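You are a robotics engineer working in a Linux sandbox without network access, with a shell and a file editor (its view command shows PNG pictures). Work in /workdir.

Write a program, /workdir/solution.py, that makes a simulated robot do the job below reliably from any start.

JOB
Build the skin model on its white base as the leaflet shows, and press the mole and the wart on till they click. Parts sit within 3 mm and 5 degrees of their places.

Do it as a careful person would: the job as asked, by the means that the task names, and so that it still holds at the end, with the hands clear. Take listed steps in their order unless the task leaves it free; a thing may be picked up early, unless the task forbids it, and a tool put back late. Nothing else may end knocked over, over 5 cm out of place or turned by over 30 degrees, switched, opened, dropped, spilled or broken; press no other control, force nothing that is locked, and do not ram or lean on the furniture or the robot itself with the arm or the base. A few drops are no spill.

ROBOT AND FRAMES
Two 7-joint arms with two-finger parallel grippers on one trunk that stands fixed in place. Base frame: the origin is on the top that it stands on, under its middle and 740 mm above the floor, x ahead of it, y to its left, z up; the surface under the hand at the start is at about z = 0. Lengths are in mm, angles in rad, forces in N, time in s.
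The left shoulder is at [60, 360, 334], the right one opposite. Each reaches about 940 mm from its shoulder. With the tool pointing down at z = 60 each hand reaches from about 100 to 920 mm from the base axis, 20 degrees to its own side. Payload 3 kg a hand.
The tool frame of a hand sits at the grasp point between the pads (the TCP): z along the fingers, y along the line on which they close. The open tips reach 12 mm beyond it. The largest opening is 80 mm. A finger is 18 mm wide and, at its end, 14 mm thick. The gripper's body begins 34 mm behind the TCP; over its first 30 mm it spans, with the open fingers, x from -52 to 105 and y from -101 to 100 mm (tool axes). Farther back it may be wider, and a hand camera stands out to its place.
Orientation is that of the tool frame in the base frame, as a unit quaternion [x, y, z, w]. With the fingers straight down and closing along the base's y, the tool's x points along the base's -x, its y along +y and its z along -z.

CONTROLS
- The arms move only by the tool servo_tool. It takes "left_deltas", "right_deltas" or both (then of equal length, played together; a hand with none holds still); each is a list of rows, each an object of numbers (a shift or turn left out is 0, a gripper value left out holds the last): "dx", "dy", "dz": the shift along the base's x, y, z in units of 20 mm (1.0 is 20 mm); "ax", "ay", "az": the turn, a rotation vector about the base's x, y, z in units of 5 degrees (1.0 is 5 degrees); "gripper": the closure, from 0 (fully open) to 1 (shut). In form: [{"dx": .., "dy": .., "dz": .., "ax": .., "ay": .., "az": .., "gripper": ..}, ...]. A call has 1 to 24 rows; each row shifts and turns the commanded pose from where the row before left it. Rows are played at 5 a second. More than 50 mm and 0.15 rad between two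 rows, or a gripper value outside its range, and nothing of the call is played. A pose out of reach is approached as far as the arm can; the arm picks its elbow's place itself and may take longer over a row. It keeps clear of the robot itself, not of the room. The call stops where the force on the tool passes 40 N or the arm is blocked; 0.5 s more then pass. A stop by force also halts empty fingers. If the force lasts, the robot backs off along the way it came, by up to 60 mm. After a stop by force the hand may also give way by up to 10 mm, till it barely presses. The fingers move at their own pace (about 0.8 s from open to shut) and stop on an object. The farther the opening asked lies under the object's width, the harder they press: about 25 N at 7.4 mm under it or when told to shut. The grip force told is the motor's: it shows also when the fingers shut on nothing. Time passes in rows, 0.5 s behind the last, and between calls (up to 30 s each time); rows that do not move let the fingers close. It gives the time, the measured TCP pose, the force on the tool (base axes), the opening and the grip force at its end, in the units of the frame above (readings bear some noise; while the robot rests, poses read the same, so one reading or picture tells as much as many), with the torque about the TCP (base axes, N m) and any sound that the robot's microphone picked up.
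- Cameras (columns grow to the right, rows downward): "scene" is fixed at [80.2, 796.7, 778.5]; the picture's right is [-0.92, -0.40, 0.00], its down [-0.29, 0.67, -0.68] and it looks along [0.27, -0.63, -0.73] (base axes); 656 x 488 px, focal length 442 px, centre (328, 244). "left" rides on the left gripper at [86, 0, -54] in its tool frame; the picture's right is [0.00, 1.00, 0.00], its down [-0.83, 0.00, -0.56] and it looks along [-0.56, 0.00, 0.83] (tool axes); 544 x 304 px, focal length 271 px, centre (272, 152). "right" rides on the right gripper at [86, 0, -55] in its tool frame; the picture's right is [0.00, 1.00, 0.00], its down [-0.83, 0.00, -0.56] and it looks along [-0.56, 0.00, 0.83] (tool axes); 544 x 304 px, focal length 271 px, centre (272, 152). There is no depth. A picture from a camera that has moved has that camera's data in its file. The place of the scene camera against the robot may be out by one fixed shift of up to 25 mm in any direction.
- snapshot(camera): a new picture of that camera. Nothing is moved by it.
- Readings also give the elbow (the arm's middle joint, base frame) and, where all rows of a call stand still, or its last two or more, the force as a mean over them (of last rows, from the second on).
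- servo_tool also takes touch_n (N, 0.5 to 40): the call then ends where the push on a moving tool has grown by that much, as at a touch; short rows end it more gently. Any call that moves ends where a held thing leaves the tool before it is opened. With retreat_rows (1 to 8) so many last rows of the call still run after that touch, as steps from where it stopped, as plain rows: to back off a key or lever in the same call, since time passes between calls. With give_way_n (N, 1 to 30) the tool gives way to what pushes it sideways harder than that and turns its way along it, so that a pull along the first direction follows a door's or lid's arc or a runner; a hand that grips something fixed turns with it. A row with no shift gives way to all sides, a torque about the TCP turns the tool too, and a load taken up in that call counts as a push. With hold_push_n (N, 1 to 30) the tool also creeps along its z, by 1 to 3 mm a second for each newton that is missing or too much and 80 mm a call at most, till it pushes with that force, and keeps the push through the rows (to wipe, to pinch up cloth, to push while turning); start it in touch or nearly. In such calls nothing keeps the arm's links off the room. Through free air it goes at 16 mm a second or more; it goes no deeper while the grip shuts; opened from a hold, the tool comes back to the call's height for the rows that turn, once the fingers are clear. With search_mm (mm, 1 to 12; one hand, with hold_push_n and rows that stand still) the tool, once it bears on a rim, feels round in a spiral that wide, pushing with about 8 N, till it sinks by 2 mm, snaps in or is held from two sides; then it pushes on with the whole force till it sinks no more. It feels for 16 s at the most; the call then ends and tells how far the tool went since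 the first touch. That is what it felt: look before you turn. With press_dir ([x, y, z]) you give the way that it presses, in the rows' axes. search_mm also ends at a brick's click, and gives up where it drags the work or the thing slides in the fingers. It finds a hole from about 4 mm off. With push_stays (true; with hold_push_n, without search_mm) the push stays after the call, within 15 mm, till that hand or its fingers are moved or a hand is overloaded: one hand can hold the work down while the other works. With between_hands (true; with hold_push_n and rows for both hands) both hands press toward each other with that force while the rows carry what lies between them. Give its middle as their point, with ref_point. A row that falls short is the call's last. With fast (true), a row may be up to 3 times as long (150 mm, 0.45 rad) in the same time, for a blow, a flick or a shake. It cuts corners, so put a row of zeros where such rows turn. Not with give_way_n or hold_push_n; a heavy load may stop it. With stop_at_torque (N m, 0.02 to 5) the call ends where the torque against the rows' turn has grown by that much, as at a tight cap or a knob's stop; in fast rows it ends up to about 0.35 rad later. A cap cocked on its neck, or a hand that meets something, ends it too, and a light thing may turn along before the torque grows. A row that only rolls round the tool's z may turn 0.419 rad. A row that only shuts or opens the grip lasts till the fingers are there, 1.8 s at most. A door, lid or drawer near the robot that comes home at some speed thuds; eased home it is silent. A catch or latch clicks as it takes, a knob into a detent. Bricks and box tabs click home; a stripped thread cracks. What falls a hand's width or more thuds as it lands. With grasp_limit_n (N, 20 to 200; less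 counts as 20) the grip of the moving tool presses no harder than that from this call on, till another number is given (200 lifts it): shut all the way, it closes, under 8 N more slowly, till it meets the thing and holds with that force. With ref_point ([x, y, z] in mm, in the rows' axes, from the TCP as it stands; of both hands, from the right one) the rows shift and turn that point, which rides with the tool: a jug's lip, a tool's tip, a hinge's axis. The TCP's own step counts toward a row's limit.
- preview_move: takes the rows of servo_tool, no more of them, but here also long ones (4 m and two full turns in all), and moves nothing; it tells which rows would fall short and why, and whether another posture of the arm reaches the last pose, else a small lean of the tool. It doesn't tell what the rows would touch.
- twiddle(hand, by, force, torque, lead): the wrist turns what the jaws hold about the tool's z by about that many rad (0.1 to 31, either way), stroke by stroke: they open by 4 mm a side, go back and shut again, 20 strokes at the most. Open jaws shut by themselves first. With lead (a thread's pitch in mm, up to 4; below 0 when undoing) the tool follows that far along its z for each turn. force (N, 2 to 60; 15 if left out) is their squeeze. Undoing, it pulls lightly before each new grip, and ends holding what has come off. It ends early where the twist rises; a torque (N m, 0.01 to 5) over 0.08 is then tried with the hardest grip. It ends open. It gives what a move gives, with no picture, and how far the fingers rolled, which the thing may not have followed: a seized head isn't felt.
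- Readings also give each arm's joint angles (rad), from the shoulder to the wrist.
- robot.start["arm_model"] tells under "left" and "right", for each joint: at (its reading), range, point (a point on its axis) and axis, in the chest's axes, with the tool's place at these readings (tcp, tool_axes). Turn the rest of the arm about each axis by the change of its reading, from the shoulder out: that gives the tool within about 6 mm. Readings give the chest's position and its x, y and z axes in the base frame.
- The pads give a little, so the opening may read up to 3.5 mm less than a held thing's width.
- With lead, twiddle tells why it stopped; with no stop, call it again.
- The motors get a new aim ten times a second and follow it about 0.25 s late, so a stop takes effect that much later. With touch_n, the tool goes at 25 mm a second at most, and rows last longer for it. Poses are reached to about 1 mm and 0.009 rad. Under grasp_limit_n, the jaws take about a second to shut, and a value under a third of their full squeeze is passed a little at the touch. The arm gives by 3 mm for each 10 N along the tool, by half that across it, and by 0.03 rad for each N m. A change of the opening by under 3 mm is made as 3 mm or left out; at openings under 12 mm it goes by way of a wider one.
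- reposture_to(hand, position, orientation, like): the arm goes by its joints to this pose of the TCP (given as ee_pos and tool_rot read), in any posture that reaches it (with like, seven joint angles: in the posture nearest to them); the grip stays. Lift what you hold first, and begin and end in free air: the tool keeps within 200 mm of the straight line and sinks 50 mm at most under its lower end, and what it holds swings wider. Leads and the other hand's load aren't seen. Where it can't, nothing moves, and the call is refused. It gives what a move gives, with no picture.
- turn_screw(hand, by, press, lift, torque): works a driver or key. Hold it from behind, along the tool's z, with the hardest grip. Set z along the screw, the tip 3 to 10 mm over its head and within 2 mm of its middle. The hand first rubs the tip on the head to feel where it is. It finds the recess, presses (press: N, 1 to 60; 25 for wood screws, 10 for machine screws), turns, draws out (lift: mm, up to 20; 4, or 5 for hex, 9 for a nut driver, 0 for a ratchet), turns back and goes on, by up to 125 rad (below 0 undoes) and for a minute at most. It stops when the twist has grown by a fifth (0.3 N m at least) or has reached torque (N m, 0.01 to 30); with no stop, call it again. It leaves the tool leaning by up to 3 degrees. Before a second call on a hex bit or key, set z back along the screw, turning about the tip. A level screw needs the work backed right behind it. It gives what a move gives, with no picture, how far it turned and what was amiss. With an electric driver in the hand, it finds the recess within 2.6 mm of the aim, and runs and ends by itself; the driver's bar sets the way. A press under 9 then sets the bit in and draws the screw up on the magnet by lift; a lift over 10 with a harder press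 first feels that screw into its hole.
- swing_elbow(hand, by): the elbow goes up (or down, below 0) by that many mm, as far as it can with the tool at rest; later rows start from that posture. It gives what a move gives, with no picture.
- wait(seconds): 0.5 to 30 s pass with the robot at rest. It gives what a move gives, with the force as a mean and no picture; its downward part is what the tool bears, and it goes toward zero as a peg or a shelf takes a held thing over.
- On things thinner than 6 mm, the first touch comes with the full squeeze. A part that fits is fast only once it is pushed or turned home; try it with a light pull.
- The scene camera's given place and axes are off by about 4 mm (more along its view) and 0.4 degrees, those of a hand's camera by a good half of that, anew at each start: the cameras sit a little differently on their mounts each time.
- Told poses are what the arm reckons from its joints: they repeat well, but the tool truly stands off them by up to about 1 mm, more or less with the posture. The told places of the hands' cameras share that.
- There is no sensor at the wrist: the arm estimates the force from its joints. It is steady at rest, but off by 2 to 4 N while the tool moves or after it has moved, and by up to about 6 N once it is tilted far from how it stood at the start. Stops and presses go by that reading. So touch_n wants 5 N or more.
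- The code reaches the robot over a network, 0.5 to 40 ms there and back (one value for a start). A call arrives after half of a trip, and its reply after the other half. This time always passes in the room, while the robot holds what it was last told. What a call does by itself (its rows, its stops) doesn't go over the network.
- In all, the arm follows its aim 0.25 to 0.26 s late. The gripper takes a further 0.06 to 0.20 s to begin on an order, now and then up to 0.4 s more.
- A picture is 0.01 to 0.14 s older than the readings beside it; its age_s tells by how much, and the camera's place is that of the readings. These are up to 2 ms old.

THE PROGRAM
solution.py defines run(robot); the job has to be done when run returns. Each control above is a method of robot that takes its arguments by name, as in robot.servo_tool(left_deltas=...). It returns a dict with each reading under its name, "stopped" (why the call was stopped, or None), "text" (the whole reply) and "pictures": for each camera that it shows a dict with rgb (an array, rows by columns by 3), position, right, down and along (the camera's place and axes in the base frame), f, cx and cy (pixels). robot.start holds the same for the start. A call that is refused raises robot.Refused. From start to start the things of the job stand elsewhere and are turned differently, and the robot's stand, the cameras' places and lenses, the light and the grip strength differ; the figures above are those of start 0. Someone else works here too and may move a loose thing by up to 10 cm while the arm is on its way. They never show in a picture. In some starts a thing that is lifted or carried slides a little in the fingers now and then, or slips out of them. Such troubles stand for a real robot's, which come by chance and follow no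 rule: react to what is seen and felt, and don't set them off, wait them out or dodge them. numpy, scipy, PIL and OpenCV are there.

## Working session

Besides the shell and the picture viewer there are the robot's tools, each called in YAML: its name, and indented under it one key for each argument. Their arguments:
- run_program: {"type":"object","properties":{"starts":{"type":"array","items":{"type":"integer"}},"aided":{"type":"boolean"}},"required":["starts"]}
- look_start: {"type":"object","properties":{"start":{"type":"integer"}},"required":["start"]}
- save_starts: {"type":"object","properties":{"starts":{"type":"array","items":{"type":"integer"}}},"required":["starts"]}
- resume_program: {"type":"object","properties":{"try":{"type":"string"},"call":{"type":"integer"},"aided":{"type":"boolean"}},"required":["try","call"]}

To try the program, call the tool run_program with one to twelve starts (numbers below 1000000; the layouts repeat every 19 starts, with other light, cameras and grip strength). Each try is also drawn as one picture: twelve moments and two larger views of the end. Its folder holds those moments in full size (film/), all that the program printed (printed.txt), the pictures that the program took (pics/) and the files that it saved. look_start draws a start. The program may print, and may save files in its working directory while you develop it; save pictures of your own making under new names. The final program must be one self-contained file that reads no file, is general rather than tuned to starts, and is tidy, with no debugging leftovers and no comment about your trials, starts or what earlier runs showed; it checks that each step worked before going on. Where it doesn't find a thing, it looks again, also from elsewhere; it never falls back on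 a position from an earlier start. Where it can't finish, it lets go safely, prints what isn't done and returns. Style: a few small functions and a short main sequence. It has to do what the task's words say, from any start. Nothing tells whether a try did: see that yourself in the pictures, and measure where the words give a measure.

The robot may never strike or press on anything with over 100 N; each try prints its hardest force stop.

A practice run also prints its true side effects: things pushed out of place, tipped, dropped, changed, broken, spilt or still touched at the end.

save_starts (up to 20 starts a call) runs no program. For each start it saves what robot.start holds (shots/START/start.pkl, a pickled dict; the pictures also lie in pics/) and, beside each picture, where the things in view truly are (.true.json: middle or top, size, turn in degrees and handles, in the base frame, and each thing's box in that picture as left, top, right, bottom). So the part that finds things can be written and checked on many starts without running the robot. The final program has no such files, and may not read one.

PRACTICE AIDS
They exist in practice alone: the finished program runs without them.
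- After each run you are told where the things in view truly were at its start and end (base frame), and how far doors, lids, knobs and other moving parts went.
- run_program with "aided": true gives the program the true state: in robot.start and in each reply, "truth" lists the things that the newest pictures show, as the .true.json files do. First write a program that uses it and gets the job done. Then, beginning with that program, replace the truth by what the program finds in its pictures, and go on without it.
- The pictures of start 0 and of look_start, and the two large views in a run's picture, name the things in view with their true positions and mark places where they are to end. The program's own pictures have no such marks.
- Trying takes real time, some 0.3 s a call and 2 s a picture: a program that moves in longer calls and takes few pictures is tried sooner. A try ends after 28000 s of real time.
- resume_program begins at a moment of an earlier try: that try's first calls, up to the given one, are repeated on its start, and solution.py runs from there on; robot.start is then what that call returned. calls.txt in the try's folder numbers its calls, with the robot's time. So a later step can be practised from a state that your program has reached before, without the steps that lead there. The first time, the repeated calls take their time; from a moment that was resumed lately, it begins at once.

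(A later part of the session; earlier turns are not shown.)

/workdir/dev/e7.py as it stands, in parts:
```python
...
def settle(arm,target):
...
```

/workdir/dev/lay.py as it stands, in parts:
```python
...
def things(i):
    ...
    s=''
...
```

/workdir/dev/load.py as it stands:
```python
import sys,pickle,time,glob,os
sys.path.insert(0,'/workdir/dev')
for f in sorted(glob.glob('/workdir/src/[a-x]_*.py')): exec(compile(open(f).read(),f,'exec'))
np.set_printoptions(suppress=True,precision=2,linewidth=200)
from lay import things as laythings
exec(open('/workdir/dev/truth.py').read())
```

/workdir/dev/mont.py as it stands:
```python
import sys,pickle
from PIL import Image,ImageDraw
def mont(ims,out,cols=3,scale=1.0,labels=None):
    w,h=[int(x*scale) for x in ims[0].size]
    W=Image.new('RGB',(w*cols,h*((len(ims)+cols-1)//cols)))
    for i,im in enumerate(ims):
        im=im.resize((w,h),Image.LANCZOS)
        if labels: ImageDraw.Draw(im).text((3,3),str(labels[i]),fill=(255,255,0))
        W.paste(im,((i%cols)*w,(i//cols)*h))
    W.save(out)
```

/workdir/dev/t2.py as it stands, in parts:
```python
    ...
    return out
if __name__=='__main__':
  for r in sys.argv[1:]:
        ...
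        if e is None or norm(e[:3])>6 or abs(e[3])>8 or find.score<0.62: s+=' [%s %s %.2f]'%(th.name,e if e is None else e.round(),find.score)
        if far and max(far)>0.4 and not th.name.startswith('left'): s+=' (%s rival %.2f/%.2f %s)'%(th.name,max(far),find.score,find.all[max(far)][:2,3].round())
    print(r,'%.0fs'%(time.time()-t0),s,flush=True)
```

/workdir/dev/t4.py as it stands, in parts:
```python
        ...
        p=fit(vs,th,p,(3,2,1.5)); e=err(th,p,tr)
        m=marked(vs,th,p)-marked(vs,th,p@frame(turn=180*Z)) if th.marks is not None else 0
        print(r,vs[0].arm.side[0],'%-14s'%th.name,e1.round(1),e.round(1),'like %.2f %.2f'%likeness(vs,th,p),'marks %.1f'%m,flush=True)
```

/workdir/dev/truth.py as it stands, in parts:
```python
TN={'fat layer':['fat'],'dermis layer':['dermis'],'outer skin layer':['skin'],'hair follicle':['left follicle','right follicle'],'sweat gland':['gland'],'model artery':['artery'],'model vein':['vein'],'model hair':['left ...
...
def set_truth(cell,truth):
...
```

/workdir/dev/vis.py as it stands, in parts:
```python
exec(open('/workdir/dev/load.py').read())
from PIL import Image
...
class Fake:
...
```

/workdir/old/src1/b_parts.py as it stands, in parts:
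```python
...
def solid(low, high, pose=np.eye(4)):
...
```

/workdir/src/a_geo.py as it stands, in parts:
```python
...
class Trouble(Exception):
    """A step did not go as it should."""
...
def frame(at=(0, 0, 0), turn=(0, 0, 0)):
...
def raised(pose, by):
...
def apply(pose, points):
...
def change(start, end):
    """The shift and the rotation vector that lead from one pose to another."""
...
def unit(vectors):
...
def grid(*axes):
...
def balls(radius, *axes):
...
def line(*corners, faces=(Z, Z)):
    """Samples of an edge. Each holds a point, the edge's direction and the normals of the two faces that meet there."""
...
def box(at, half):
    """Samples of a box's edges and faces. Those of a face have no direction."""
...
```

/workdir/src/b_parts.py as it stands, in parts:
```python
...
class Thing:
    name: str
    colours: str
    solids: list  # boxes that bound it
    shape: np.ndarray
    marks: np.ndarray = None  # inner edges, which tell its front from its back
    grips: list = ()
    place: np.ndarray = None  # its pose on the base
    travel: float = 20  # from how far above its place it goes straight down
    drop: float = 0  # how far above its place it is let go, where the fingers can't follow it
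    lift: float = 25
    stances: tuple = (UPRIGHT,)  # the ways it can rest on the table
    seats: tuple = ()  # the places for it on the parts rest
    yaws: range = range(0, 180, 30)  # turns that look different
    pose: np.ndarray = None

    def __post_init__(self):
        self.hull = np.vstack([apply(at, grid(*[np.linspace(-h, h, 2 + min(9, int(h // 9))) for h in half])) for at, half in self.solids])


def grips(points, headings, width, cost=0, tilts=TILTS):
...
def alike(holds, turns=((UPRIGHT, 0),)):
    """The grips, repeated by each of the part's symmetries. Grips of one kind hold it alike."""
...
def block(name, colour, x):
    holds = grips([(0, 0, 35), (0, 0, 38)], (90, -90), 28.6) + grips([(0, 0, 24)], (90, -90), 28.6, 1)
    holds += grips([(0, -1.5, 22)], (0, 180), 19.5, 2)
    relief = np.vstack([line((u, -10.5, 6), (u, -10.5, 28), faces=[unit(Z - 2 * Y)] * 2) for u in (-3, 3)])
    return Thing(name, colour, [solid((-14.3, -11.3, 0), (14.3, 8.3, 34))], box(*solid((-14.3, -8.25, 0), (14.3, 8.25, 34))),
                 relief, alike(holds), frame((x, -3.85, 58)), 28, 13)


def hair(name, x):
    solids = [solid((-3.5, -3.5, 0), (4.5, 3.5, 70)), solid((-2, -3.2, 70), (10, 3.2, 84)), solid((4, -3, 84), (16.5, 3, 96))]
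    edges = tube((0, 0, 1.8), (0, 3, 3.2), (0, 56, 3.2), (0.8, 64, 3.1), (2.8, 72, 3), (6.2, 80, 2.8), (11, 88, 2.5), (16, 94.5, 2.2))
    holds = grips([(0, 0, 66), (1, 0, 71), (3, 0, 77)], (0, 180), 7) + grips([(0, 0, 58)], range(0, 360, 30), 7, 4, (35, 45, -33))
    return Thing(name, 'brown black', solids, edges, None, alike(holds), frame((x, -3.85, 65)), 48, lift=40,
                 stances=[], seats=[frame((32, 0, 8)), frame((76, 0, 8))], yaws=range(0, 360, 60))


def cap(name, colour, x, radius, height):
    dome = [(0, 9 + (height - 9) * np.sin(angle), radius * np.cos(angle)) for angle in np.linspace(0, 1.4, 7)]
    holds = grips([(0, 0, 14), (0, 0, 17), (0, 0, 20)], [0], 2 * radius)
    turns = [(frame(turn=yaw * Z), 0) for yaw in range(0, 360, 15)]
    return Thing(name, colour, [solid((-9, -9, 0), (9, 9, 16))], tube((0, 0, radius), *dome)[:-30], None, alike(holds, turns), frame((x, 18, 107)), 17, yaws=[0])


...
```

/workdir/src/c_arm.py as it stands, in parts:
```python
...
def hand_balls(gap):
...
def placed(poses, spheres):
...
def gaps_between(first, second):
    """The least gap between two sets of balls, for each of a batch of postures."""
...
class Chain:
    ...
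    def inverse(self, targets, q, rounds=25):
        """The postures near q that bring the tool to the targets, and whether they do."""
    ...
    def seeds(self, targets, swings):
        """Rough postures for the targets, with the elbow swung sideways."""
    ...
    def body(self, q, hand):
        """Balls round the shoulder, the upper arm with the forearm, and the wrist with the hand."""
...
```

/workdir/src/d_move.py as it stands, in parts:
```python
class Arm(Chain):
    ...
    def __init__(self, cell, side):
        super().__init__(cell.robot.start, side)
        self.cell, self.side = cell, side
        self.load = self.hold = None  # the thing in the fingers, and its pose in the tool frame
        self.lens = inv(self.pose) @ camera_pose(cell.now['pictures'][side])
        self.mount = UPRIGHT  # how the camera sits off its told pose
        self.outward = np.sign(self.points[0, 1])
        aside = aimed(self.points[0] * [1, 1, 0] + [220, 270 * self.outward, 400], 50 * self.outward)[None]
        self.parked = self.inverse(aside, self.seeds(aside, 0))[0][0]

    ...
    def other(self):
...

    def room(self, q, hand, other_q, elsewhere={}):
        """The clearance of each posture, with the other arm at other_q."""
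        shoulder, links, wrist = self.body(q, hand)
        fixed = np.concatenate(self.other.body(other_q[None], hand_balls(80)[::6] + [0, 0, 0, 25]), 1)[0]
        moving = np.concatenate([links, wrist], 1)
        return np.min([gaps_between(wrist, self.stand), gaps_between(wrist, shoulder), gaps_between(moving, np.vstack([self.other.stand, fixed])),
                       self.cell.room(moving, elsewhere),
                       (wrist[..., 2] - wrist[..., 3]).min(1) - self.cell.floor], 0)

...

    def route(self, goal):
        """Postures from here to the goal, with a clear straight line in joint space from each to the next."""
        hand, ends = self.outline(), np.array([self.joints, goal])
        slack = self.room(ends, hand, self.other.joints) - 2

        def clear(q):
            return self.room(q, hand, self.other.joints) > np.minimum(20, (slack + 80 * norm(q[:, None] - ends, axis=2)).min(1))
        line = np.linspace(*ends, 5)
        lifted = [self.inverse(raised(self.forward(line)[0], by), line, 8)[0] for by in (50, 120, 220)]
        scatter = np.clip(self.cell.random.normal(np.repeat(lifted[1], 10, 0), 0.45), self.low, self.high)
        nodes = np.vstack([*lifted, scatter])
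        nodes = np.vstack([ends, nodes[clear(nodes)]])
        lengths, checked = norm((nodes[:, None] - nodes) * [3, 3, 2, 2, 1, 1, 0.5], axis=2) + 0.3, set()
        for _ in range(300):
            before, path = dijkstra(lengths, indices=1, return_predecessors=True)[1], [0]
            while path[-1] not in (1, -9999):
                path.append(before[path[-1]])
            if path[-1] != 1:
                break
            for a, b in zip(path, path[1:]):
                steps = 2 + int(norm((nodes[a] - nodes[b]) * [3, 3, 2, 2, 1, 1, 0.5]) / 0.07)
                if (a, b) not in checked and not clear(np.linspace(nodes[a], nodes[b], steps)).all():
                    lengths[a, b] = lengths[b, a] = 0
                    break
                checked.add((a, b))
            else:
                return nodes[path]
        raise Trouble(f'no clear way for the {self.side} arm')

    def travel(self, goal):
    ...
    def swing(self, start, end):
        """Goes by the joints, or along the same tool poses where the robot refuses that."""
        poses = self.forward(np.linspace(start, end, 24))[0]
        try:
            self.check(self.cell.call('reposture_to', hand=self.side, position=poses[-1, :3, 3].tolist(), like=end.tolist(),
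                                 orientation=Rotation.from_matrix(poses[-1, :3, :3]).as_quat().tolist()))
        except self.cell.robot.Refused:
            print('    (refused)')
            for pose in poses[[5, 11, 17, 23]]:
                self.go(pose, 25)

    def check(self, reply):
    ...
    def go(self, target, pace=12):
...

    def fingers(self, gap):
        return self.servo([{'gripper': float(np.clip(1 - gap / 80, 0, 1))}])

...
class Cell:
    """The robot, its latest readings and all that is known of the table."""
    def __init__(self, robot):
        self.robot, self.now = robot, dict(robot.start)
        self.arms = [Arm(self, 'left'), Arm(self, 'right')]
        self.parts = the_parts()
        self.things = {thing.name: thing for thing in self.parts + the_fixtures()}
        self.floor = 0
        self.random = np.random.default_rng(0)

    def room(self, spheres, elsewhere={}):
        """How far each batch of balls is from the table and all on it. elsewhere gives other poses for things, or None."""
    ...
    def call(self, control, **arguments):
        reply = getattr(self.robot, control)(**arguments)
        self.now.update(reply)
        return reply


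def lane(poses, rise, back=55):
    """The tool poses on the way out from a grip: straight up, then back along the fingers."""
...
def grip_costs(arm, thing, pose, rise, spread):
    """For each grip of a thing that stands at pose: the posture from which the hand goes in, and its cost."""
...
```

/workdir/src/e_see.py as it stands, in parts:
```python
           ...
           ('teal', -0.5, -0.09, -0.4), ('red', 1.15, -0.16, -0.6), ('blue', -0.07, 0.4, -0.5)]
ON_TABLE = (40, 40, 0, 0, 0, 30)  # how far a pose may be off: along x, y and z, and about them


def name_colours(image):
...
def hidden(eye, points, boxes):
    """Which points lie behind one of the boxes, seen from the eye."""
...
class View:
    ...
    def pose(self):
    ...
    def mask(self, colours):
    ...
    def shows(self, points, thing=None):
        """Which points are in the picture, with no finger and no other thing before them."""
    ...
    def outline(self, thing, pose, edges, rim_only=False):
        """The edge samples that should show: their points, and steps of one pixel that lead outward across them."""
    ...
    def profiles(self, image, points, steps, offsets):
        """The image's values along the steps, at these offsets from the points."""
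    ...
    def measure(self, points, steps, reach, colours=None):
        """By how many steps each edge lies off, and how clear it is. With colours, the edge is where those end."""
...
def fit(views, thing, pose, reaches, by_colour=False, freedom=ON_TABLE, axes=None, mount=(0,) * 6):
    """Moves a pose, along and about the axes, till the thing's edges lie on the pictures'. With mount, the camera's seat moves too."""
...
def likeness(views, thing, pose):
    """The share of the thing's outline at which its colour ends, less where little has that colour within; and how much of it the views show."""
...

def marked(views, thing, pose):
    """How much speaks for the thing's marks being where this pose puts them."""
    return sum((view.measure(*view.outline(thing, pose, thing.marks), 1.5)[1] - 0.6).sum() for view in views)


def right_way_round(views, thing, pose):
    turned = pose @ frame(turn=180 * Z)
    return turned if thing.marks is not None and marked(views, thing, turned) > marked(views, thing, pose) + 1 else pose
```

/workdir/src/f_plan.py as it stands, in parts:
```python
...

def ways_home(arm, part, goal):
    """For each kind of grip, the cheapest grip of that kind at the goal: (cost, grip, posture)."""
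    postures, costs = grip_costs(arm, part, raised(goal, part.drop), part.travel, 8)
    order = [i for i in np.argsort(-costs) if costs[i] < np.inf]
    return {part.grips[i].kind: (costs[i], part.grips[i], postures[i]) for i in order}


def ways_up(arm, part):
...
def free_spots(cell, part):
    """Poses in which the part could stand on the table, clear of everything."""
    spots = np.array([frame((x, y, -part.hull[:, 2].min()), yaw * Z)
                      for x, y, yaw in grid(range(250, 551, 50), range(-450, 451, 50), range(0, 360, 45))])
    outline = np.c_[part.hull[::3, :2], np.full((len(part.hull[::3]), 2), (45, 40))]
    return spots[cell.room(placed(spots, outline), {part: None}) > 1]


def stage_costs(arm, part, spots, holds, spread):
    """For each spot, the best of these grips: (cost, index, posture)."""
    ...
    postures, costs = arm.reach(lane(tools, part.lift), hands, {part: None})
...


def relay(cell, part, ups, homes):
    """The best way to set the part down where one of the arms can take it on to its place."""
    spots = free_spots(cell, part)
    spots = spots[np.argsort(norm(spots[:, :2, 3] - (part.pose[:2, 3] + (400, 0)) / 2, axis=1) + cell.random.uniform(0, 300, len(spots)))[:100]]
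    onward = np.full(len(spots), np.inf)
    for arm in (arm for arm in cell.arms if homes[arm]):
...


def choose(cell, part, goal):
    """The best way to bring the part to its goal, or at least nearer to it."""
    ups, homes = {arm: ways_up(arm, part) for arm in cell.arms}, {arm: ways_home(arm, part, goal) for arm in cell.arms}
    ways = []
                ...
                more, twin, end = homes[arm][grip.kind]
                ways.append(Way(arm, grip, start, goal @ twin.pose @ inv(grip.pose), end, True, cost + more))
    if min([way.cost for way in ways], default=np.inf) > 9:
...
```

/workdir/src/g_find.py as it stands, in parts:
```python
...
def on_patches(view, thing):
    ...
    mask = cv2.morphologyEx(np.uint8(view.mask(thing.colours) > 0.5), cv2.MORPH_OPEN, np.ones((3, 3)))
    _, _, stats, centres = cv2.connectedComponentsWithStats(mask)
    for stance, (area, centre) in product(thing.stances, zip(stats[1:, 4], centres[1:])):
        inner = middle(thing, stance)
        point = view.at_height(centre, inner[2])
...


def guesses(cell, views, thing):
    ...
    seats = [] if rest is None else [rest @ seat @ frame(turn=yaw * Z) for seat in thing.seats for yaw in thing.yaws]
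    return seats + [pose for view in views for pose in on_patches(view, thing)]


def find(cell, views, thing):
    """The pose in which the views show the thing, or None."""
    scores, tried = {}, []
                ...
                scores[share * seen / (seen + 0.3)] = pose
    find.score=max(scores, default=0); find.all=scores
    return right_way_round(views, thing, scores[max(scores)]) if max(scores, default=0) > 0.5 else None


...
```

```bash
cd /workdir; mkdir -p old/src2; cp src/* old/src2/
python - <<'EOF'
import re
def sub(f,a,b,n=1):
    s=open(f).read(); assert a in s,(f,a); open(f,'w').write(s.replace(a,b,n))
f='src/b_parts.py'
sub(f,"""    pose: np.ndarray = None

    def __post""","""    relief: np.ndarray = None  # points of another colour that stand out from its front
    clicks: bool = False
    pose: np.ndarray = None  # where it stands; None while it is held or missing
    near: np.ndarray = None  # where it went missing
    goal: np.ndarray = None  # the pose in which it was let go on the model

    def __post""")
sub(f,"""    relief = np.vstack([line((u, -10.5, 6), (u, -10.5, 28), faces=[unit(Z - 2 * Y)] * 2) for u in (-3, 3)])
    return Thing(name, colour, [solid((-14.3, -11.3, 0), (14.3, 8.3, 34))], box(*solid((-14.3, -8.25, 0), (14.3, 8.25, 34))),
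                 relief, alike(holds), frame((x, -3.85, 58)), 28, 13)""","""    body = solid((-14.3, -8.25, 0), (14.3, 8.25, 34))
    return Thing(name, colour, [body, solid((-8, -11.5, 3), (8, -8, 33))], box(*body), None, alike(holds), frame((x, -3.85, 58)), 28, 13,
                 relief=np.vstack([grid((-0.7, 0.7), [-10.2], (28, 30, 32)), grid((-3, 0, 3), [-10.2], (7, 10, 13))]))""")
sub(f,"holds = grips([(0, 0, 66), (1, 0, 71), (3, 0, 77)], (0, 180), 7)","holds = grips([(4, 0, 77), (1, 0, 71), (0, 0, 66)], (0, 180), 7)")
sub(f,"frame((x, 18, 107)), 17, yaws=[0])","frame((x, 18, 107)), 17,\n                 yaws=[0], clicks=True)")

f='src/e_see.py'
sub(f,"""ON_TABLE = (40, 40, 0, 0, 0, 30)  # how far a pose may be off: along x, y and z, and about them
""","""# how far a pose may be off: along x, y and z, and about them
ON_TABLE, LOOSE, IN_JAWS = (40, 40, 0, 0, 0, 30), (10, 10, 2, 1, 1, 10), (2, 0.2, 1, 1, 2, 1)
""")
sub(f,'''def marked(views, thing, pose):
    """How much speaks for the thing's marks being where this pose puts them."""
    return sum((view.measure(*view.outline(thing, pose, thing.marks), 1.5)[1] - 0.6).sum() for view in views)


def right_way_round(views, thing, pose):
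    turned = pose @ frame(turn=180 * Z)
    return turned if thing.marks is not None and marked(views, thing, turned) > marked(views, thing, pose) + 1 else pose
''','''def marked(view, thing, pose):
    """How much speaks for the thing's marks or its relief being where this pose puts them."""
    if thing.relief is not None:
        points = apply(pose, thing.relief)
        points = points[view.shows(points, thing) & ~hidden(view.pose[:3, 3], points, [(pose @ thing.solids[0][0], thing.solids[0][1])])]
        return (0.5 - view.profiles(view.mask(thing.colours + ' table'), points, 0 * points, [0])).sum()
    return 0 if thing.marks is None else (view.measure(*view.outline(thing, pose, thing.marks), 1.5)[1] - 0.6).sum()


def right_way_round(views, thing, pose):
    turned = pose @ frame(turn=180 * Z)
    return turned if sum(marked(view, thing, turned) - marked(view, thing, pose) for view in views) > 1 else pose


def refine(views, thing, pose, freedom, axes=None):
    return fit(views, thing, fit(views, thing, pose, (12, 6, 3), True, freedom, axes), (3, 2, 1.5), False, freedom, axes)


def shown_at(views, thing, pose):
    """Whether the views have this pose in sight, and each one that has shows the thing there."""
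    shares = [share for share, seen in (likeness([view], thing, pose) for view in views) if seen > 0.2]
    return min(shares, default=0) > 0.4
''')
f='src/g_find.py'
sub(f,"""    _, _, stats, centres = cv2.connectedComponentsWithStats(mask)
    for stance, (area, centre) in product(thing.stances, zip(stats[1:, 4], centres[1:])):
""","""    count, labels, stats, centres = cv2.connectedComponentsWithStats(mask)
    around = (cv2.dilate(np.uint16(labels), np.ones((7, 7))) * (1 - mask)).ravel()
    on_table = np.bincount(around, view.mask('table').ravel() - 0.3, count) > 0
    for stance, (area, centre) in product(thing.stances, zip(stats[1:, 4][on_table[1:]], centres[1:][on_table[1:]])):
""")
EOF
sed -i "s/m=marked(vs,th,p)-marked(vs,th,p@frame(turn=180\*Z)) if th.marks is not None else 0/m=np.array([marked(v,th,p)-marked(v,th,p@frame(turn=180*Z)) for v in vs])/; s/'marks %.1f'%m/m.round(1)/" dev/t4.py
export OMP_NUM_THREADS=1; ls runs | grep -E '^01[56]' | xargs -P2 -n1 python dev/t4.py > v/t4.txt 2>&1; grep -E 'gland|follicle|Error' v/t4.txt | sed 's/.*like//' | awk '{printf "%s | ", substr($0,11)}'; echo;  ls runs | grep -E '^01[56]' | xargs -P2 -n1 python dev/t2.py | cut -c1-400
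```

```text
 [ 6.  10.5] |  [ 8.2 10.4] |  [5.7 5.9] |  [10.1  7.3] |  [10.2  8.5] |  [ 7.7 10.3] |  [ 9.5 14.3] |  [7.4 0.8] |  [11.9  6.9] |  [7.  9.9] |  [10.5 13.3] |  [9.3 8.5] |  [9.4 6.1] |  [ 4.6 12.9] |  [10.5  8. ] |  [9.5 9.5] |  [9.4 6.5] |  [9.2 7.8] |  [10.4  9.1] |  [6.6 5.6] |  [13.6  8.5] |  [9.5 9.2] |  [ 6.4 10.4] |  [9.4 9.4] |  [10.5  6.1] |  [10.4  3.9] |  [6.4 8.4] |  [6.9 4.7] |  [10.5  6.7] |  [14.8  9.3] |  [0.8 6. ] |  [-2.1 10.5] |  [10.3  9.5] |  [6.2 4.3] |  [ 9.3 14.9] |  [10.2  9.3] |  [3.8 7.1] |  [11.6  7.8] |  [10.4  8.4] |  [5.  4.8] |  [9.  9.1] |  [9.  6.4] |  [ 4.2 10.2] |  [10.1 10.5] | 
015_start10 14s  (leaflet rival 0.44/0.73 [657.  37.]) [tub NONE 0.00] (rest rival 0.49/0.71 [ 308. -422.]) (dermis rival 0.43/0.94 [ 321. -246.])
015_start11 17s  (base rival 0.41/0.92 [274. 110.]) [tub NONE 0.00] (rest rival 0.41/0.82 [ 798. -525.]) (skin rival 0.43/0.96 [387. 273.])
015_start13 11s  (leaflet rival 0.45/0.78 [654.  47.]) [tub NONE 0.00] (rest rival 0.45/0.81 [ 785. -688.]) (fat rival 0.44/0.93 [261. 225.])
016_start14 14s  (leaflet rival 0.44/0.74 [664. 242.]) [tub NONE 0.42] (rest rival 0.44/0.70 [252. 700.]) [fat NONE 0.00] (dermis rival 0.45/0.94 [ 224. -308.]) (skin rival 0.43/0.90 [419. 326.]) [left hair [-0.  1. -0.  1.] 0.56] [right hair [-3.  1. -0.  0.] 0.51]
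016_start15 15s  (leaflet rival 0.47/0.74 [680. 323.]) (skin rival 0.59/0.95 [399. 213.]) [left hair [ 0.  1.  0. 48.] 0.76] [right hair [ 1. -2.  0. 49.] 0.65]
016_start16 12s  (leaflet rival 0.45/0.85 [640. 209.]) [tub NONE 0.00] [skin [-0. -8.  0.  8.] 0.56]
016_start17 12s  (rest rival 0.44/0.82 [ 402. -176.]) [mole [5. 3. 0. 0.] 0.55]
016_start18 12s  (leaflet rival 0.41/0.83 [674. 401.]) (rest rival 0.48/0.81 [ 433. -155.]) (skin rival 0.61/0.95 [391. 327.])
016_start19 14s  (leaflet rival 0.45/0.70 [633. 290.]) [tub NONE 0.00] (rest rival 0.48/0.83 [ 373. -219.]) (fat rival 0.48/0.92 [453. 314.])
016_start20 12s  [leaflet [ 2. -5.  0.  1.] 0.57] [tub NONE 0.43] (rest rival 0.60/0.80 [628. 799.]) (skin rival 0.47/0.88 [527. 388.])
016_start22 12s  (leaflet rival 0.41/0.75 [658. -43.]) [tub NONE 0.47] (rest rival 0.58/0.75 [624. 802.]) (skin rival 0.48/0.93 [416. 305.]) [left hair [ -1.   2.   0. -12.] 0.88]
016_start21 13s  (leaflet rival 0.46/0.76 [593. 192.]) [tub NONE 0.32] (rest rival 0.47/0.82 [314. 847.]) [fat [-16.   1.   0.  -1.] 0.61] [gland [1. 2. 0. 9.] 0.79] [right follicle [-3.  5.  0. -8.] 0.74] (skin rival 0.41/0.95 [410. 142.])
016_start26 13s  (leaflet rival 0.41/0.76 [ 661. -196.]) [tub NONE 0.00] (rest rival 0.51/0.79 [ 379. -472.]) (skin rival 0.47/0.96 [ 399. -114.]) [right hair [-0. -2.  0.  7.] 0.53] (mole rival 0.59/0.92 [ 124. -488.])
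016_start23 18s  [tub NONE 0.00] (rest rival 0.44/0.76 [236. 699.]) (skin rival 0.46/0.95 [427. 103.])
016_start28 11s  [leaflet [ 6.  4.  0. -0.] 0.83] (leaflet rival 0.55/0.83 [ 697. -306.]) [tub NONE 0.00] (rest rival 0.64/0.79 [ 770. -907.])
```

```bash
cd /workdir; sed -i 's/np.ones((7, 7))) \* (1 - mask)/np.ones((15, 15))) * (1 - mask)/; s/ravel() - 0.3, count/ravel() - 0.25, count/' src/g_find.py; sed -i 's/max(far)>0.4 and/max(far)>0.5 and/' dev/t2.py; export OMP_NUM_THREADS=1;  ls runs | grep -E '^01[56]' | xargs -P2 -n1 python dev/t2.py | cut -c1-400
```

```text
015_start10 17s  [tub NONE 0.00] (wart rival 0.55/0.77 [ 349. -785.])
015_start11 19s  [tub NONE 0.00] (wart rival 0.63/0.91 [ 347. -689.])
015_start13 12s  [tub NONE 0.00]
016_start14 18s  [tub NONE 0.00] (rest rival 0.50/0.70 [ 204. -853.]) [left hair [-0.  1. -0.  1.] 0.56] [right hair [-3.  1. -0.  0.] 0.51]
016_start15 15s  [tub NONE 0.00] (rest rival 0.51/0.79 [ 783. -384.]) (skin rival 0.59/0.95 [399. 213.]) [left hair [ 0.  1.  0. 48.] 0.76] [right hair [ 1. -2.  0. 49.] 0.65]
016_start16 13s  [tub NONE 0.00] [skin [ 1. -9.  0.  8.] 0.57] (mole rival 0.52/0.88 [155.  50.]) (wart rival 0.78/0.96 [ 54. 611.])
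016_start17 15s  [tub NONE 0.00] (rest rival 0.54/0.82 [ 784. -385.]) [mole [5. 3. 0. 0.] 0.55] (wart rival 0.58/0.92 [ 170. -477.])
016_start18 14s  [tub NONE 0.00] (skin rival 0.61/0.95 [391. 327.])
016_start19 14s  [tub NONE 0.00]
016_start20 13s  [leaflet [ 2. -5.  0.  1.] 0.57] [tub NONE 0.00] (rest rival 0.60/0.80 [628. 799.]) (fat rival 0.52/0.88 [296. 373.])
016_start22 12s  [tub NONE 0.00] (rest rival 0.58/0.75 [624. 802.]) [left hair [ -1.   2.   0. -12.] 0.88]
016_start21 17s  [tub NONE 0.00] (fat rival 0.57/0.94 [316. 345.]) [gland [1. 2. 0. 9.] 0.79] [right follicle [ -3.   1.   0. -22.] 0.65] (skin rival 0.53/0.95 [407. 218.])
016_start26 13s  [tub NONE 0.00] (rest rival 0.51/0.79 [ 379. -472.]) (skin rival 0.58/0.96 [  80. -900.]) [right hair [-0. -2.  0.  7.] 0.53] (mole rival 0.61/0.92 [ 125. -488.]) (wart rival 0.61/0.94 [321. 585.])
016_start23 19s  [tub NONE 0.00]
016_start28 11s  [leaflet [ 6.  4.  0. -0.] 0.83] (leaflet rival 0.55/0.83 [ 697. -306.]) [tub NONE 0.00] (rest rival 0.64/0.79 [ 770. -907.])
```

```bash
cd /workdir; python - <<'EOF'
def sub(f,a,b,n=1):
    s=open(f).read(); assert a in s,(f,a); open(f,'w').write(s.replace(a,b,n))
f='src/g_find.py'
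sub(f,"on_table = np.bincount(around, view.mask('table').ravel() - 0.25, count) > 0","on_table = (np.bincount(around, view.mask('table').ravel() - 0.25, count) > 0) | (thing.name == 'tub')")
sub(f,"""    return seats + [pose""","""    stuck = [] if thing.goal is None else [raised(thing.goal, height) for height in (0, 7, 14, 21)]
    return seats + stuck + [pose""")
sub(f,"""    find.score=max(scores, default=0); find.all=scores
""","""    find.score=max(scores, default=0); find.all=scores  #DBG
""")
sub(f,"""def find(cell, views, thing):
    \"\"\"The pose in which the views show the thing, or None.\"\"\"""","""def find(cell, views, thing, enough=0.5):
    \"\"\"The pose in which the views show the thing, or None.\"\"\"""")
sub(f,"if max(scores, default=0) > 0.5 else None","if max(scores, default=0) > enough else None")

f='src/d_move.py'
sub(f,"""        self.load = self.hold = None  # the thing in the fingers, and its pose in the tool frame
""","""        self.load = self.hold = None  # the thing in the fingers, and its pose in the tool frame
        self.base = None  # the pose of the model's base, as this arm measures it
""")
sub(f,"def room(self, q, hand, other_q, elsewhere={}):","def room(self, q, hand, other_q, elsewhere={}, floor=0):")
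sub(f,"""                       self.cell.room(moving, elsewhere),
                       (wrist[..., 2] - wrist[..., 3]).min(1) - self.cell.floor], 0)""","""                       self.cell.room(moving, elsewhere), (wrist[..., 2] - wrist[..., 3]).min(1) - max(floor, self.cell.floor)], 0)""")
sub(f,"slack = self.room(ends, hand, self.other.joints) - 2","slack = self.room(ends, hand, self.other.joints, floor=30) - 2")
sub(f,"return self.room(q, hand, self.other.joints) > np.minimum","return self.room(q, hand, self.other.joints, floor=30) > np.minimum")
sub(f,'''    def route(self, goal):
        """Postures from here to the goal, with a clear straight line in joint space from each to the next."""''','''    def route(self, goal, tries=4):
        """Postures from here to the goal, with a clear straight line in joint space from each to the next."""''')
sub(f,"""        raise Trouble(f'no clear way for the {self.side} arm')
""","""        if not tries:
            raise Trouble(f'no clear way for the {self.side} arm')
        return self.route(goal, tries - 1)
""")
sub(f,"            print('    (refused)')\n","")
sub(f,"""            self.check(self.cell.call('reposture_to', hand=self.side, position=poses[-1, :3, 3].tolist(), like=end.tolist(),
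                                 orientation""","""            self.check(self.cell.call('reposture_to', hand=self.side, position=poses[-1, :3, 3].tolist(), like=end.tolist(),
                                      orientation""")
sub(f,"""    def fingers(self, gap):""","""    def settle(self, target):
        \"\"\"Goes to the target as closely as the joints allow.\"\"\"
        self.go(target)
        for _ in range(2):
            shift, turn = change(self.pose, target)
            if norm(shift[:2]) > 0.5 or norm(turn) > 0.4:
                self.check(self.shift(shift, turn))

    def sink(self, height, pace, touch=13):
        \"\"\"Feels its way straight down to a height; tells whether nothing was in the way.\"\"\"
        for _ in range(6):
            before = self.pose[2, 3]
            if before < height + 0.8 or not self.shift((height - before) * Z, pace=pace, touch_n=touch)['stopped']:
                return True
            if self.pose[2, 3] > before - 0.5:
                break
        return False

    def leave(self, rise, back=55):
        \"\"\"Ends any push, goes straight up to this height and then back along the fingers.\"\"\"
        self.check(self.shift(max(3, rise - self.pose[2, 3]) * Z, pace=5))
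        self.check(self.shift(-back * self.pose[:3, 2]))

    def fingers(self, gap):""")
sub(f,"""        self.floor = 0
""","""        self.floor = 0  # the hands stay above this height while the table is not known
        self.clicked = False
""")
sub(f,"""        self.now.update(reply)
""","""        self.now.update(reply)
        heard = str(reply.get('heard'))
        self.clicked = 'pop' not in heard and (self.clicked or 'snap' in heard or 'click' in heard)
""")

f='src/f_plan.py'
s=open(f).read()
s=s.replace('''def ways_home(arm, part, goal):
    """For each kind of grip, the cheapest grip of that kind at the goal: (cost, grip, posture)."""
    postures, costs = grip_costs(arm, part, raised(goal, part.drop), part.travel, 8)''','''def ways_home(arm, part):
    """For each kind of grip, the cheapest grip of that kind at the part's place: (cost, grip, posture)."""
    postures, costs = grip_costs(arm, part, raised(arm.base @ part.place, part.drop), part.travel, 8)''')
s=s.replace('''    spots = np.array([frame((x, y, -part''','''    spots = np.array([frame((x, y, -part''')
s=s.replace('''    return spots[cell.room(placed(spots, outline), {part: None}) > 1]
''','''    spots = spots[cell.room(placed(spots, outline), {part: None}) > 1]
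    return spots[np.argsort(norm(spots[:, :2, 3] - (part.pose[:2, 3] + (400, 0)) / 2, axis=1) + cell.random.uniform(0, 300, len(spots)))[:100]]
''')
s=s.replace('''    spots = free_spots(cell, part)
    spots = spots[np.argsort(norm(spots[:, :2, 3] - (part.pose[:2, 3] + (400, 0)) / 2, axis=1) + cell.random.uniform(0, 300, len(spots)))[:100]]
''','''    spots = free_spots(cell, part) if part.stances else holes(cell, part)
''')
s=s.replace('''def stage_costs(''','''def holes(cell, part):
    """Poses in which a hair could stand: turned any way, in its follicle or on the rest."""
    seats = [cell.things['base'].pose @ part.place] + [cell.things['rest'].pose @ seat for seat in part.seats]
    free = [seat for seat in seats if cell.room(placed(seat[None], balls(1, [0], [0], [50])), {part: None}) > 0]
    return np.array([seat @ frame(turn=yaw * Z) for seat in free for yaw in range(0, 360, 15)])


def stage_costs(''')
s=s.replace('''def choose(cell, part, goal):
    """The best way to bring the part to its goal, or at least nearer to it."""
    ups, homes = {arm: ways_up(arm, part) for arm in cell.arms}, {arm: ways_home(arm, part, goal) for arm in cell.arms}''','''def choose(cell, part):
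    """The best way to bring the part to its place, or at least nearer to it."""
    ups, homes = {arm: ways_up(arm, part) for arm in cell.arms}, {arm: ways_home(arm, part) for arm in cell.arms}''')
s=s.replace("start, goal @ twin.pose","start, arm.base @ part.place @ twin.pose")
open(f,'w').write(s)
EOF
cat > dev/plan3.py <<'EOF'
exec(open('/workdir/dev/vis.py').read())
names=sys.argv[2].split(',')
for n in map(int,sys.argv[1].split(',')):
    cell=Cell(Fake(n)); set_truth(cell,laythings(n)); base=cell.things['base'].pose
    for a in cell.arms: a.base=base; cell.now[a.side+'_joint angles']=a.parked
    s=''
    for p in cell.parts:
        if p.pose is None: s+=f' [{p.name} unknown]'
        elif any(k in p.name for k in names):
            for k in range(3):
                try: w=choose(cell,p)
                except Trouble as e: s+=f' [{p.name} NONE]'; break
                g=w.grip.pose
                s+=' | %s %s %.1f z%d t%d'%(p.name,w.arm.side[0],w.cost,g[2,3],np.degrees(np.arccos(-g[2,2])))
                if w.final: break
                s+=' RELAY %s'%w.target[:3,3].round(); p.pose=w.target
        p.pose=base@p.place
    print(n,s,flush=True)
EOF
export OMP_NUM_THREADS=1; (python dev/plan3.py 0,1,2,3,4,5,6,7,8,9 hair,mole,wart > v/p1.txt 2>&1 & python dev/plan3.py 10,11,12,13,14,15,16,17,18 hair,mole,wart > v/p2.txt 2>&1; wait); cat v/p1.txt v/p2.txt
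```

```text
Traceback (most recent call last):
  File "/workdir/dev/plan3.py", line 17, in <module>
    p.pose=base@p.place
           ~~~~^~~~~~~~
ValueError: matmul: Input operand 0 does not have enough dimensions (has 0, gufunc core with signature (n?,k),(k,m?)->(n?,m?) requires 1)
10  | left hair r 6.8 z77 t22 | right hair r 8.5 z77 t22 | mole l 3.3 z20 t0 [wart unknown]
Traceback (most recent call last):
  File "/workdir/dev/plan3.py", line 17, in <module>
    p.pose=base@p.place
           ~~~~^~~~~~~~
ValueError: matmul: Input operand 0 does not have enough dimensions (has 0, gufunc core with signature (n?,k),(k,m?)->(n?,m?) requires 1)
```

```bash
cd /workdir; cat > dev/mklay.py <<'EOF'
exec(open('/workdir/dev/load.py').read())
out={}
for r in sorted(glob.glob('runs/01[2-6]_*/log.pkl')):
    n=int(r.split('start')[1].split('/')[0])%19; L=pickle.load(open(r,'rb'))
    seen=out.setdefault(n,[])
    for t in laythings(n)+[t for l in L if l['tag']=='survey' for t in l['truth'] or []]+[t for l in L for t in l['truth'] or []]:
        if t['name'] in TN:
            same=[u for u in seen if u['name']==t['name']]
            if len(same)<len(TN[t['name']]) and all(norm(np.subtract(u['centre'],t['centre']))>20 for u in same): seen.append(t)
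pickle.dump(out,open('dev/layouts.pkl','wb')); print({k:len(v) for k,v in sorted(out.items())})
EOF
python dev/mklay.py; echo "LAY=pickle.load(open('/workdir/dev/layouts.pkl','rb'))" >> dev/vis.py; sed -i 's/laythings(n))/LAY[n])/' dev/plan3.py
export OMP_NUM_THREADS=1; (python dev/plan3.py 0,1,2,3,4,5,6,7,8,9 hair,mole,wart > v/p1.txt 2>&1 & python dev/plan3.py 10,11,12,13,14,15,16,17,18 hair,mole,wart > v/p2.txt 2>&1; wait); cat v/p1.txt v/p2.txt
```

```text
{0: 16, 1: 16, 2: 16, 3: 16, 4: 16, 5: 16, 6: 16, 7: 15, 8: 16, 9: 16, 10: 16, 11: 16, 12: 16, 13: 16, 14: 16, 15: 16, 16: 16, 17: 16, 18: 16}
0  | left hair r 4.3 z77 t11 | right hair r 3.9 z77 t0 | mole l 7.2 z20 t45 | wart r 3.5 z20 t0
1  | left hair r 3.3 z77 t0 | right hair l 3.0 z77 t0 | mole l 4.1 z20 t0 | wart r 3.4 z20 t0
2  | left hair r 2.9 z77 t0 | right hair r 3.1 z77 t0 | mole l 5.9 z20 t35 | wart l 3.9 z20 t0
3  | left hair r 2.9 z77 t0 | right hair r 2.9 z77 t0 | mole r 3.4 z20 t0 | wart r 3.4 z20 t0
4  | left hair r 2.9 z77 t0 | right hair r 3.8 z77 t0 | mole l 3.1 z20 t0 | wart l 4.3 z20 t11
5  | left hair r 3.3 z77 t0 | right hair r 4.1 z77 t0 | mole l 3.1 z20 t0 | wart l 3.6 z20 t0
6  | left hair r 3.0 z77 t0 | right hair r 2.9 z77 t0 | mole r 3.3 z20 t0 | wart l 3.4 z20 t0
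7  | left hair r 5.2 z77 t0 | right hair r 7.9 z71 t11 | mole l 3.3 z20 t0 | wart l 3.6 z20 t0
8  | left hair r 4.0 z77 t0 | right hair r 5.0 z77 t0 | mole l 3.8 z19 t0 | wart r 4.3 z19 t0
9  | left hair r 8.1 z77 t24 [right hair NONE] | mole l 3.3 z20 t0 | wart r 5.6 z20 t24
10  | left hair r 6.8 z77 t22 | right hair r 8.5 z77 t22 | mole l 3.3 z20 t0 [wart NONE]
11  | left hair l 4.3 z77 t0 | right hair r 4.4 z77 t0 | mole l 5.7 z20 t24 | wart l 6.7 z20 t32
12  | left hair r 3.4 z77 t0 | right hair l 3.9 z77 t0 | mole l 5.4 z20 t24 | wart l 4.6 z20 t11
13  | left hair r 4.9 z77 t0 | right hair r 5.9 z77 t0 | mole r 3.4 z20 t0 | wart l 3.5 z20 t0
14  | left hair r 3.0 z77 t0 | right hair r 3.9 z77 t0 | mole l 3.2 z19 t0 | wart r 4.6 z20 t24
15  | left hair r 5.2 z77 t22 | right hair r 3.1 z77 t0 | mole l 5.7 z20 t24 | wart r 3.9 z20 t0
16  [left hair NONE] | right hair r 5.1 z77 t22 | mole l 6.5 z20 t35 | wart r 3.7 z20 t0
17  | left hair r 5.3 z77 t22 | right hair r 3.2 z77 t0 | mole l 5.8 z20 t24 | wart r 3.5 z20 t0
18  | left hair r 5.4 z77 t22 | right hair r 3.0 z77 t0 | mole l 5.7 z20 t24 | wart r 3.6 z19 t0
```

```bash
cd /workdir; cat > dev/diag.py <<'EOF'
exec(open('/workdir/dev/vis.py').read())
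from collections import Counter
def why(cell,arm,part,pose,rise,spread):
    out=[]
    for g in part.grips:
        hand=hand_balls(g.width+spread); ln=lane((pose@g.pose)[None],rise); best=(-999,'')
        hr=[(min(cell.room(placed(p,hand),{**{t:None for t in cell.things.values() if t is not th},part:pose if th is part else None})[0] for p in ln),th.name) for th in [None]*0+list(cell.things.values())]
        if min(hr)[0]<1.5: out.append((min(hr)[0]-100,'hand:'+(min(hr)[1] if len({round(h[0],3) for h in hr})>1 else 'table/mast'),g)); continue
        q=arm.seeds(np.repeat(ln[0],5,0),np.array(arm.SWINGS)); ok=np.ones(5,bool); rooms=[]
        for p in ln:
            q,good=arm.inverse(np.repeat(p,5,0),q,20); ok&=good
            sh,li,wr=arm.body(q,hand); mv=np.concatenate([li,wr],1); fixed=np.concatenate(arm.other.body(arm.other.parked[None],hand_balls(80)[::6]+[0,0,0,25]),1)[0]
            rooms.append([gaps_between(wr,arm.stand),gaps_between(wr,sh),gaps_between(mv,np.vstack([arm.other.stand,fixed])),cell.room(mv,{part:pose})])
        if not ok.any(): out.append((-500,'ik',g)); continue
        R=np.min(rooms,0)[:,ok]; i=R.min(0).argmax(); out.append((R[:,i].min(),['stand','shoulder','other','cell'][R[:,i].argmin()],g))
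    out.sort(key=lambda o:-o[0]); print('  ',arm.side,Counter(o[1] if o[0]<1.5 else 'OK' for o in out))
    for r,w,g in out[:4]: T=pose@g.pose; print('      %.1f %s'%(r,w),g.pose[:3,3].round(),'z',T[:3,2].round(2),'x',T[:3,0].round(2))
if __name__=='__main__':
    n=int(sys.argv[1]); cell=Cell(Fake(n)); set_truth(cell,LAY[n]); base=cell.things['base'].pose
    for a in cell.arms: a.base=base; cell.now[a.side+'_joint angles']=a.parked
    print('base',base[:3,3],'leaflet',cell.things['leaflet'].pose[:3,3],'stands',cell.arms[0].points[0],cell.arms[1].points[0])
    for p in cell.parts:
        if p.name==sys.argv[2]:
            print('at',p.pose[:3,3],p.pose[:3,0])
            for a in cell.arms: why(cell,a,p,p.pose,p.lift,18)
            print('home')
            for a in cell.arms: why(cell,a,p,raised(base@p.place,p.drop),p.travel,8)
            break
        p.pose=base@p.place
EOF
python dev/diag.py 9 'right hair'; python dev/diag.py 16 'left hair'; python dev/diag.py 10 wart | head -13
```

```text
base [ 276. -250.    0.] leaflet [ 692. -225.    0.] stands [ 59.9 359.9 333.9] [  59.9 -360.1  333.9]
at [ 341.97 -661.57    8.  ] [ 0.93 -0.37  0.  ]
   left Counter({'ik': 50, 'hand:right hair': 34})
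      -98.8 hand:right hair [ 0.  0. 66.] z [-0.19  0.08 -0.98] x [-0.91  0.37  0.21]
      -98.8 hand:right hair [ 0.  0. 66.] z [-0.19  0.08 -0.98] x [ 0.91 -0.37 -0.21]
      -98.9 hand:right hair [ 0.  0. 66.] z [-0.66  0.26 -0.71] x [-0.66  0.26  0.71]
      -99.5 hand:right hair [ 0.  0. 66.] z [-0.53  0.21 -0.82] x [-0.76  0.31  0.57]
   right Counter({'hand:right hair': 34, 'OK': 33, 'ik': 17})
      9.1 cell [ 4.  0. 77.] z [-0.19  0.08 -0.98] x [-0.91  0.37  0.21]
      9.1 cell [ 4.  0. 77.] z [-0.19  0.08 -0.98] x [ 0.91 -0.37 -0.21]
      9.1 cell [ 4.  0. 77.] z [ 0.  0. -1.] x [ 0.93 -0.37  0.  ]
      9.1 cell [ 4.  0. 77.] z [ 0.  0. -1.] x [-0.93  0.37  0.  ]
home
   left Counter({'hand:right hair': 32, 'other': 20, 'hand:left hair': 18, 'OK': 8, 'ik': 6})
      4.1 cell [ 4.  0. 77.] z [ 0.   -0.39 -0.92] x [-0.    0.92 -0.39]
      4.1 cell [ 4.  0. 77.] z [-0.   -0.41 -0.91] x [-0.   -0.91  0.41]
      4.1 cell [ 4.  0. 77.] z [ 0.   -0.54 -0.84] x [-0.    0.84 -0.54]
      4.0 cell [ 1.  0. 71.] z [ 0.   -0.39 -0.92] x [-0.    0.92 -0.39]
   right Counter({'hand:right hair': 32, 'ik': 30, 'hand:left hair': 18, 'shoulder': 4})
      -25.1 shoulder [ 0.  0. 66.] z [ 0.   -0.54 -0.84] x [-0.    0.84 -0.54]
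      -25.3 shoulder [ 1.  0. 71.] z [ 0.   -0.54 -0.84] x [-0.    0.84 -0.54]
      -25.7 shoulder [ 0.  0. 58.] z [ 0.   -0.54 -0.84] x [-0.    0.84 -0.54]
      -26.4 shoulder [ 4.  0. 77.] z [ 0.   -0.54 -0.84] x [-0.    0.84 -0.54]
base [226. 300.   0.] leaflet [621. 297.   0.] stands [ 59.9 360.1 334. ] [  59.9 -359.9  334. ]
at [338.11 -30.25   8.  ] [ 0.91 -0.42  0.  ]
   left Counter({'OK': 42, 'hand:right hair': 27, 'hand:left hair': 12, 'ik': 3})
      9.1 cell [ 4.  0. 77.] z [ 0.  0. -1.] x [ 0.91 -0.42  0.  ]
      9.1 cell [ 4.  0. 77.] z [ 0.  0. -1.] x [-0.91  0.42  0.  ]
      9.1 cell [ 4.  0. 77.] z [ 0.64 -0.3  -0.71] x [ 0.64 -0.3   0.71]
      9.1 cell [ 4.  0. 77.] z [ 0.19 -0.09 -0.98] x [ 0.89 -0.41  0.21]
   right Counter({'OK': 45, 'hand:right hair': 27, 'hand:left hair': 12})
      9.1 cell [ 4.  0. 77.] z [ 0.  0. -1.] x [-0.91  0.42  0.  ]
      9.1 cell [ 4.  0. 77.] z [ 0.  0. -1.] x [ 0.91 -0.42  0.  ]
      9.1 cell [ 4.  0. 77.] z [ 0.64 -0.3  -0.71] x [ 0.64 -0.3   0.71]
      9.1 cell [ 4.  0. 77.] z [ 0.19 -0.09 -0.98] x [-0.89  0.41 -0.21]
home
   left Counter({'ik': 44, 'hand:left hair': 40})
      -98.8 hand:left hair [ 0.  0. 66.] z [-0.    0.21 -0.98] x [-0.    0.98  0.21]
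      -98.8 hand:left hair [ 0.  0. 66.] z [ 0.    0.21 -0.98] x [-0.   -0.98 -0.21]
      -98.9 hand:left hair [ 0.  0. 66.] z [-0.    0.71 -0.71] x [-0.    0.71  0.71]
      -99.5 hand:left hair [ 0.  0. 66.] z [-0.    0.57 -0.82] x [-0.    0.82  0.57]
   right Counter({'hand:left hair': 40, 'other': 26, 'ik': 18})
      -16.8 other [ 4.  0. 77.] z [-0.    0.71 -0.71] x [-0.    0.71  0.71]
      -20.6 other [ 1.  0. 71.] z [-0.    0.71 -0.71] x [-0.    0.71  0.71]
      -28.3 other [ 1.  0. 71.] z [-0.    0.57 -0.82] x [-0.    0.82  0.57]
      -29.2 other [ 4.  0. 77.] z [-0.    0.57 -0.82] x [-0.    0.82  0.57]
base [226. -50.   0.] leaflet [ 624. -128.    0.] stands [ 59.9 359.9 334. ] [  59.9 -360.1  334. ]
at [ 113. -466.    0.] [0.74 0.67 0.  ]
   left Counter({'ik': 300, 'hand:table/mast': 168, 'other': 108})
      -74.0 other [ 0.  0. 20.] z [-0.63 -0.32 -0.71] x [-0.63 -0.32  0.71]
      -74.1 other [ 0.  0. 17.] z [-0.63 -0.32 -0.71] x [-0.63 -0.32  0.71]
      -80.6 other [ 0.  0. 20.] z [-0.51 -0.26 -0.82] x [-0.73 -0.37  0.57]
      -80.6 other [ 0.  0. 17.] z [-0.51 -0.26 -0.82] x [-0.73 -0.37  0.57]
   right Counter({'ik': 325, 'hand:table/mast': 168, 'stand': 81, 'shoulder': 2})
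      -12.2 stand [ 0.  0. 17.] z [-0.67  0.22 -0.71] x [-0.67  0.22  0.71]
      -12.2 stand [ 0.  0. 20.] z [-0.67  0.22 -0.71] x [-0.67  0.22  0.71]
      -15.4 stand [ 0.  0. 17.] z [-0.59  0.39 -0.71] x [-0.59  0.39  0.71]
      -15.4 stand [ 0.  0. 20.] z [-0.59  0.39 -0.71] x [-0.59  0.39  0.71]
home
```

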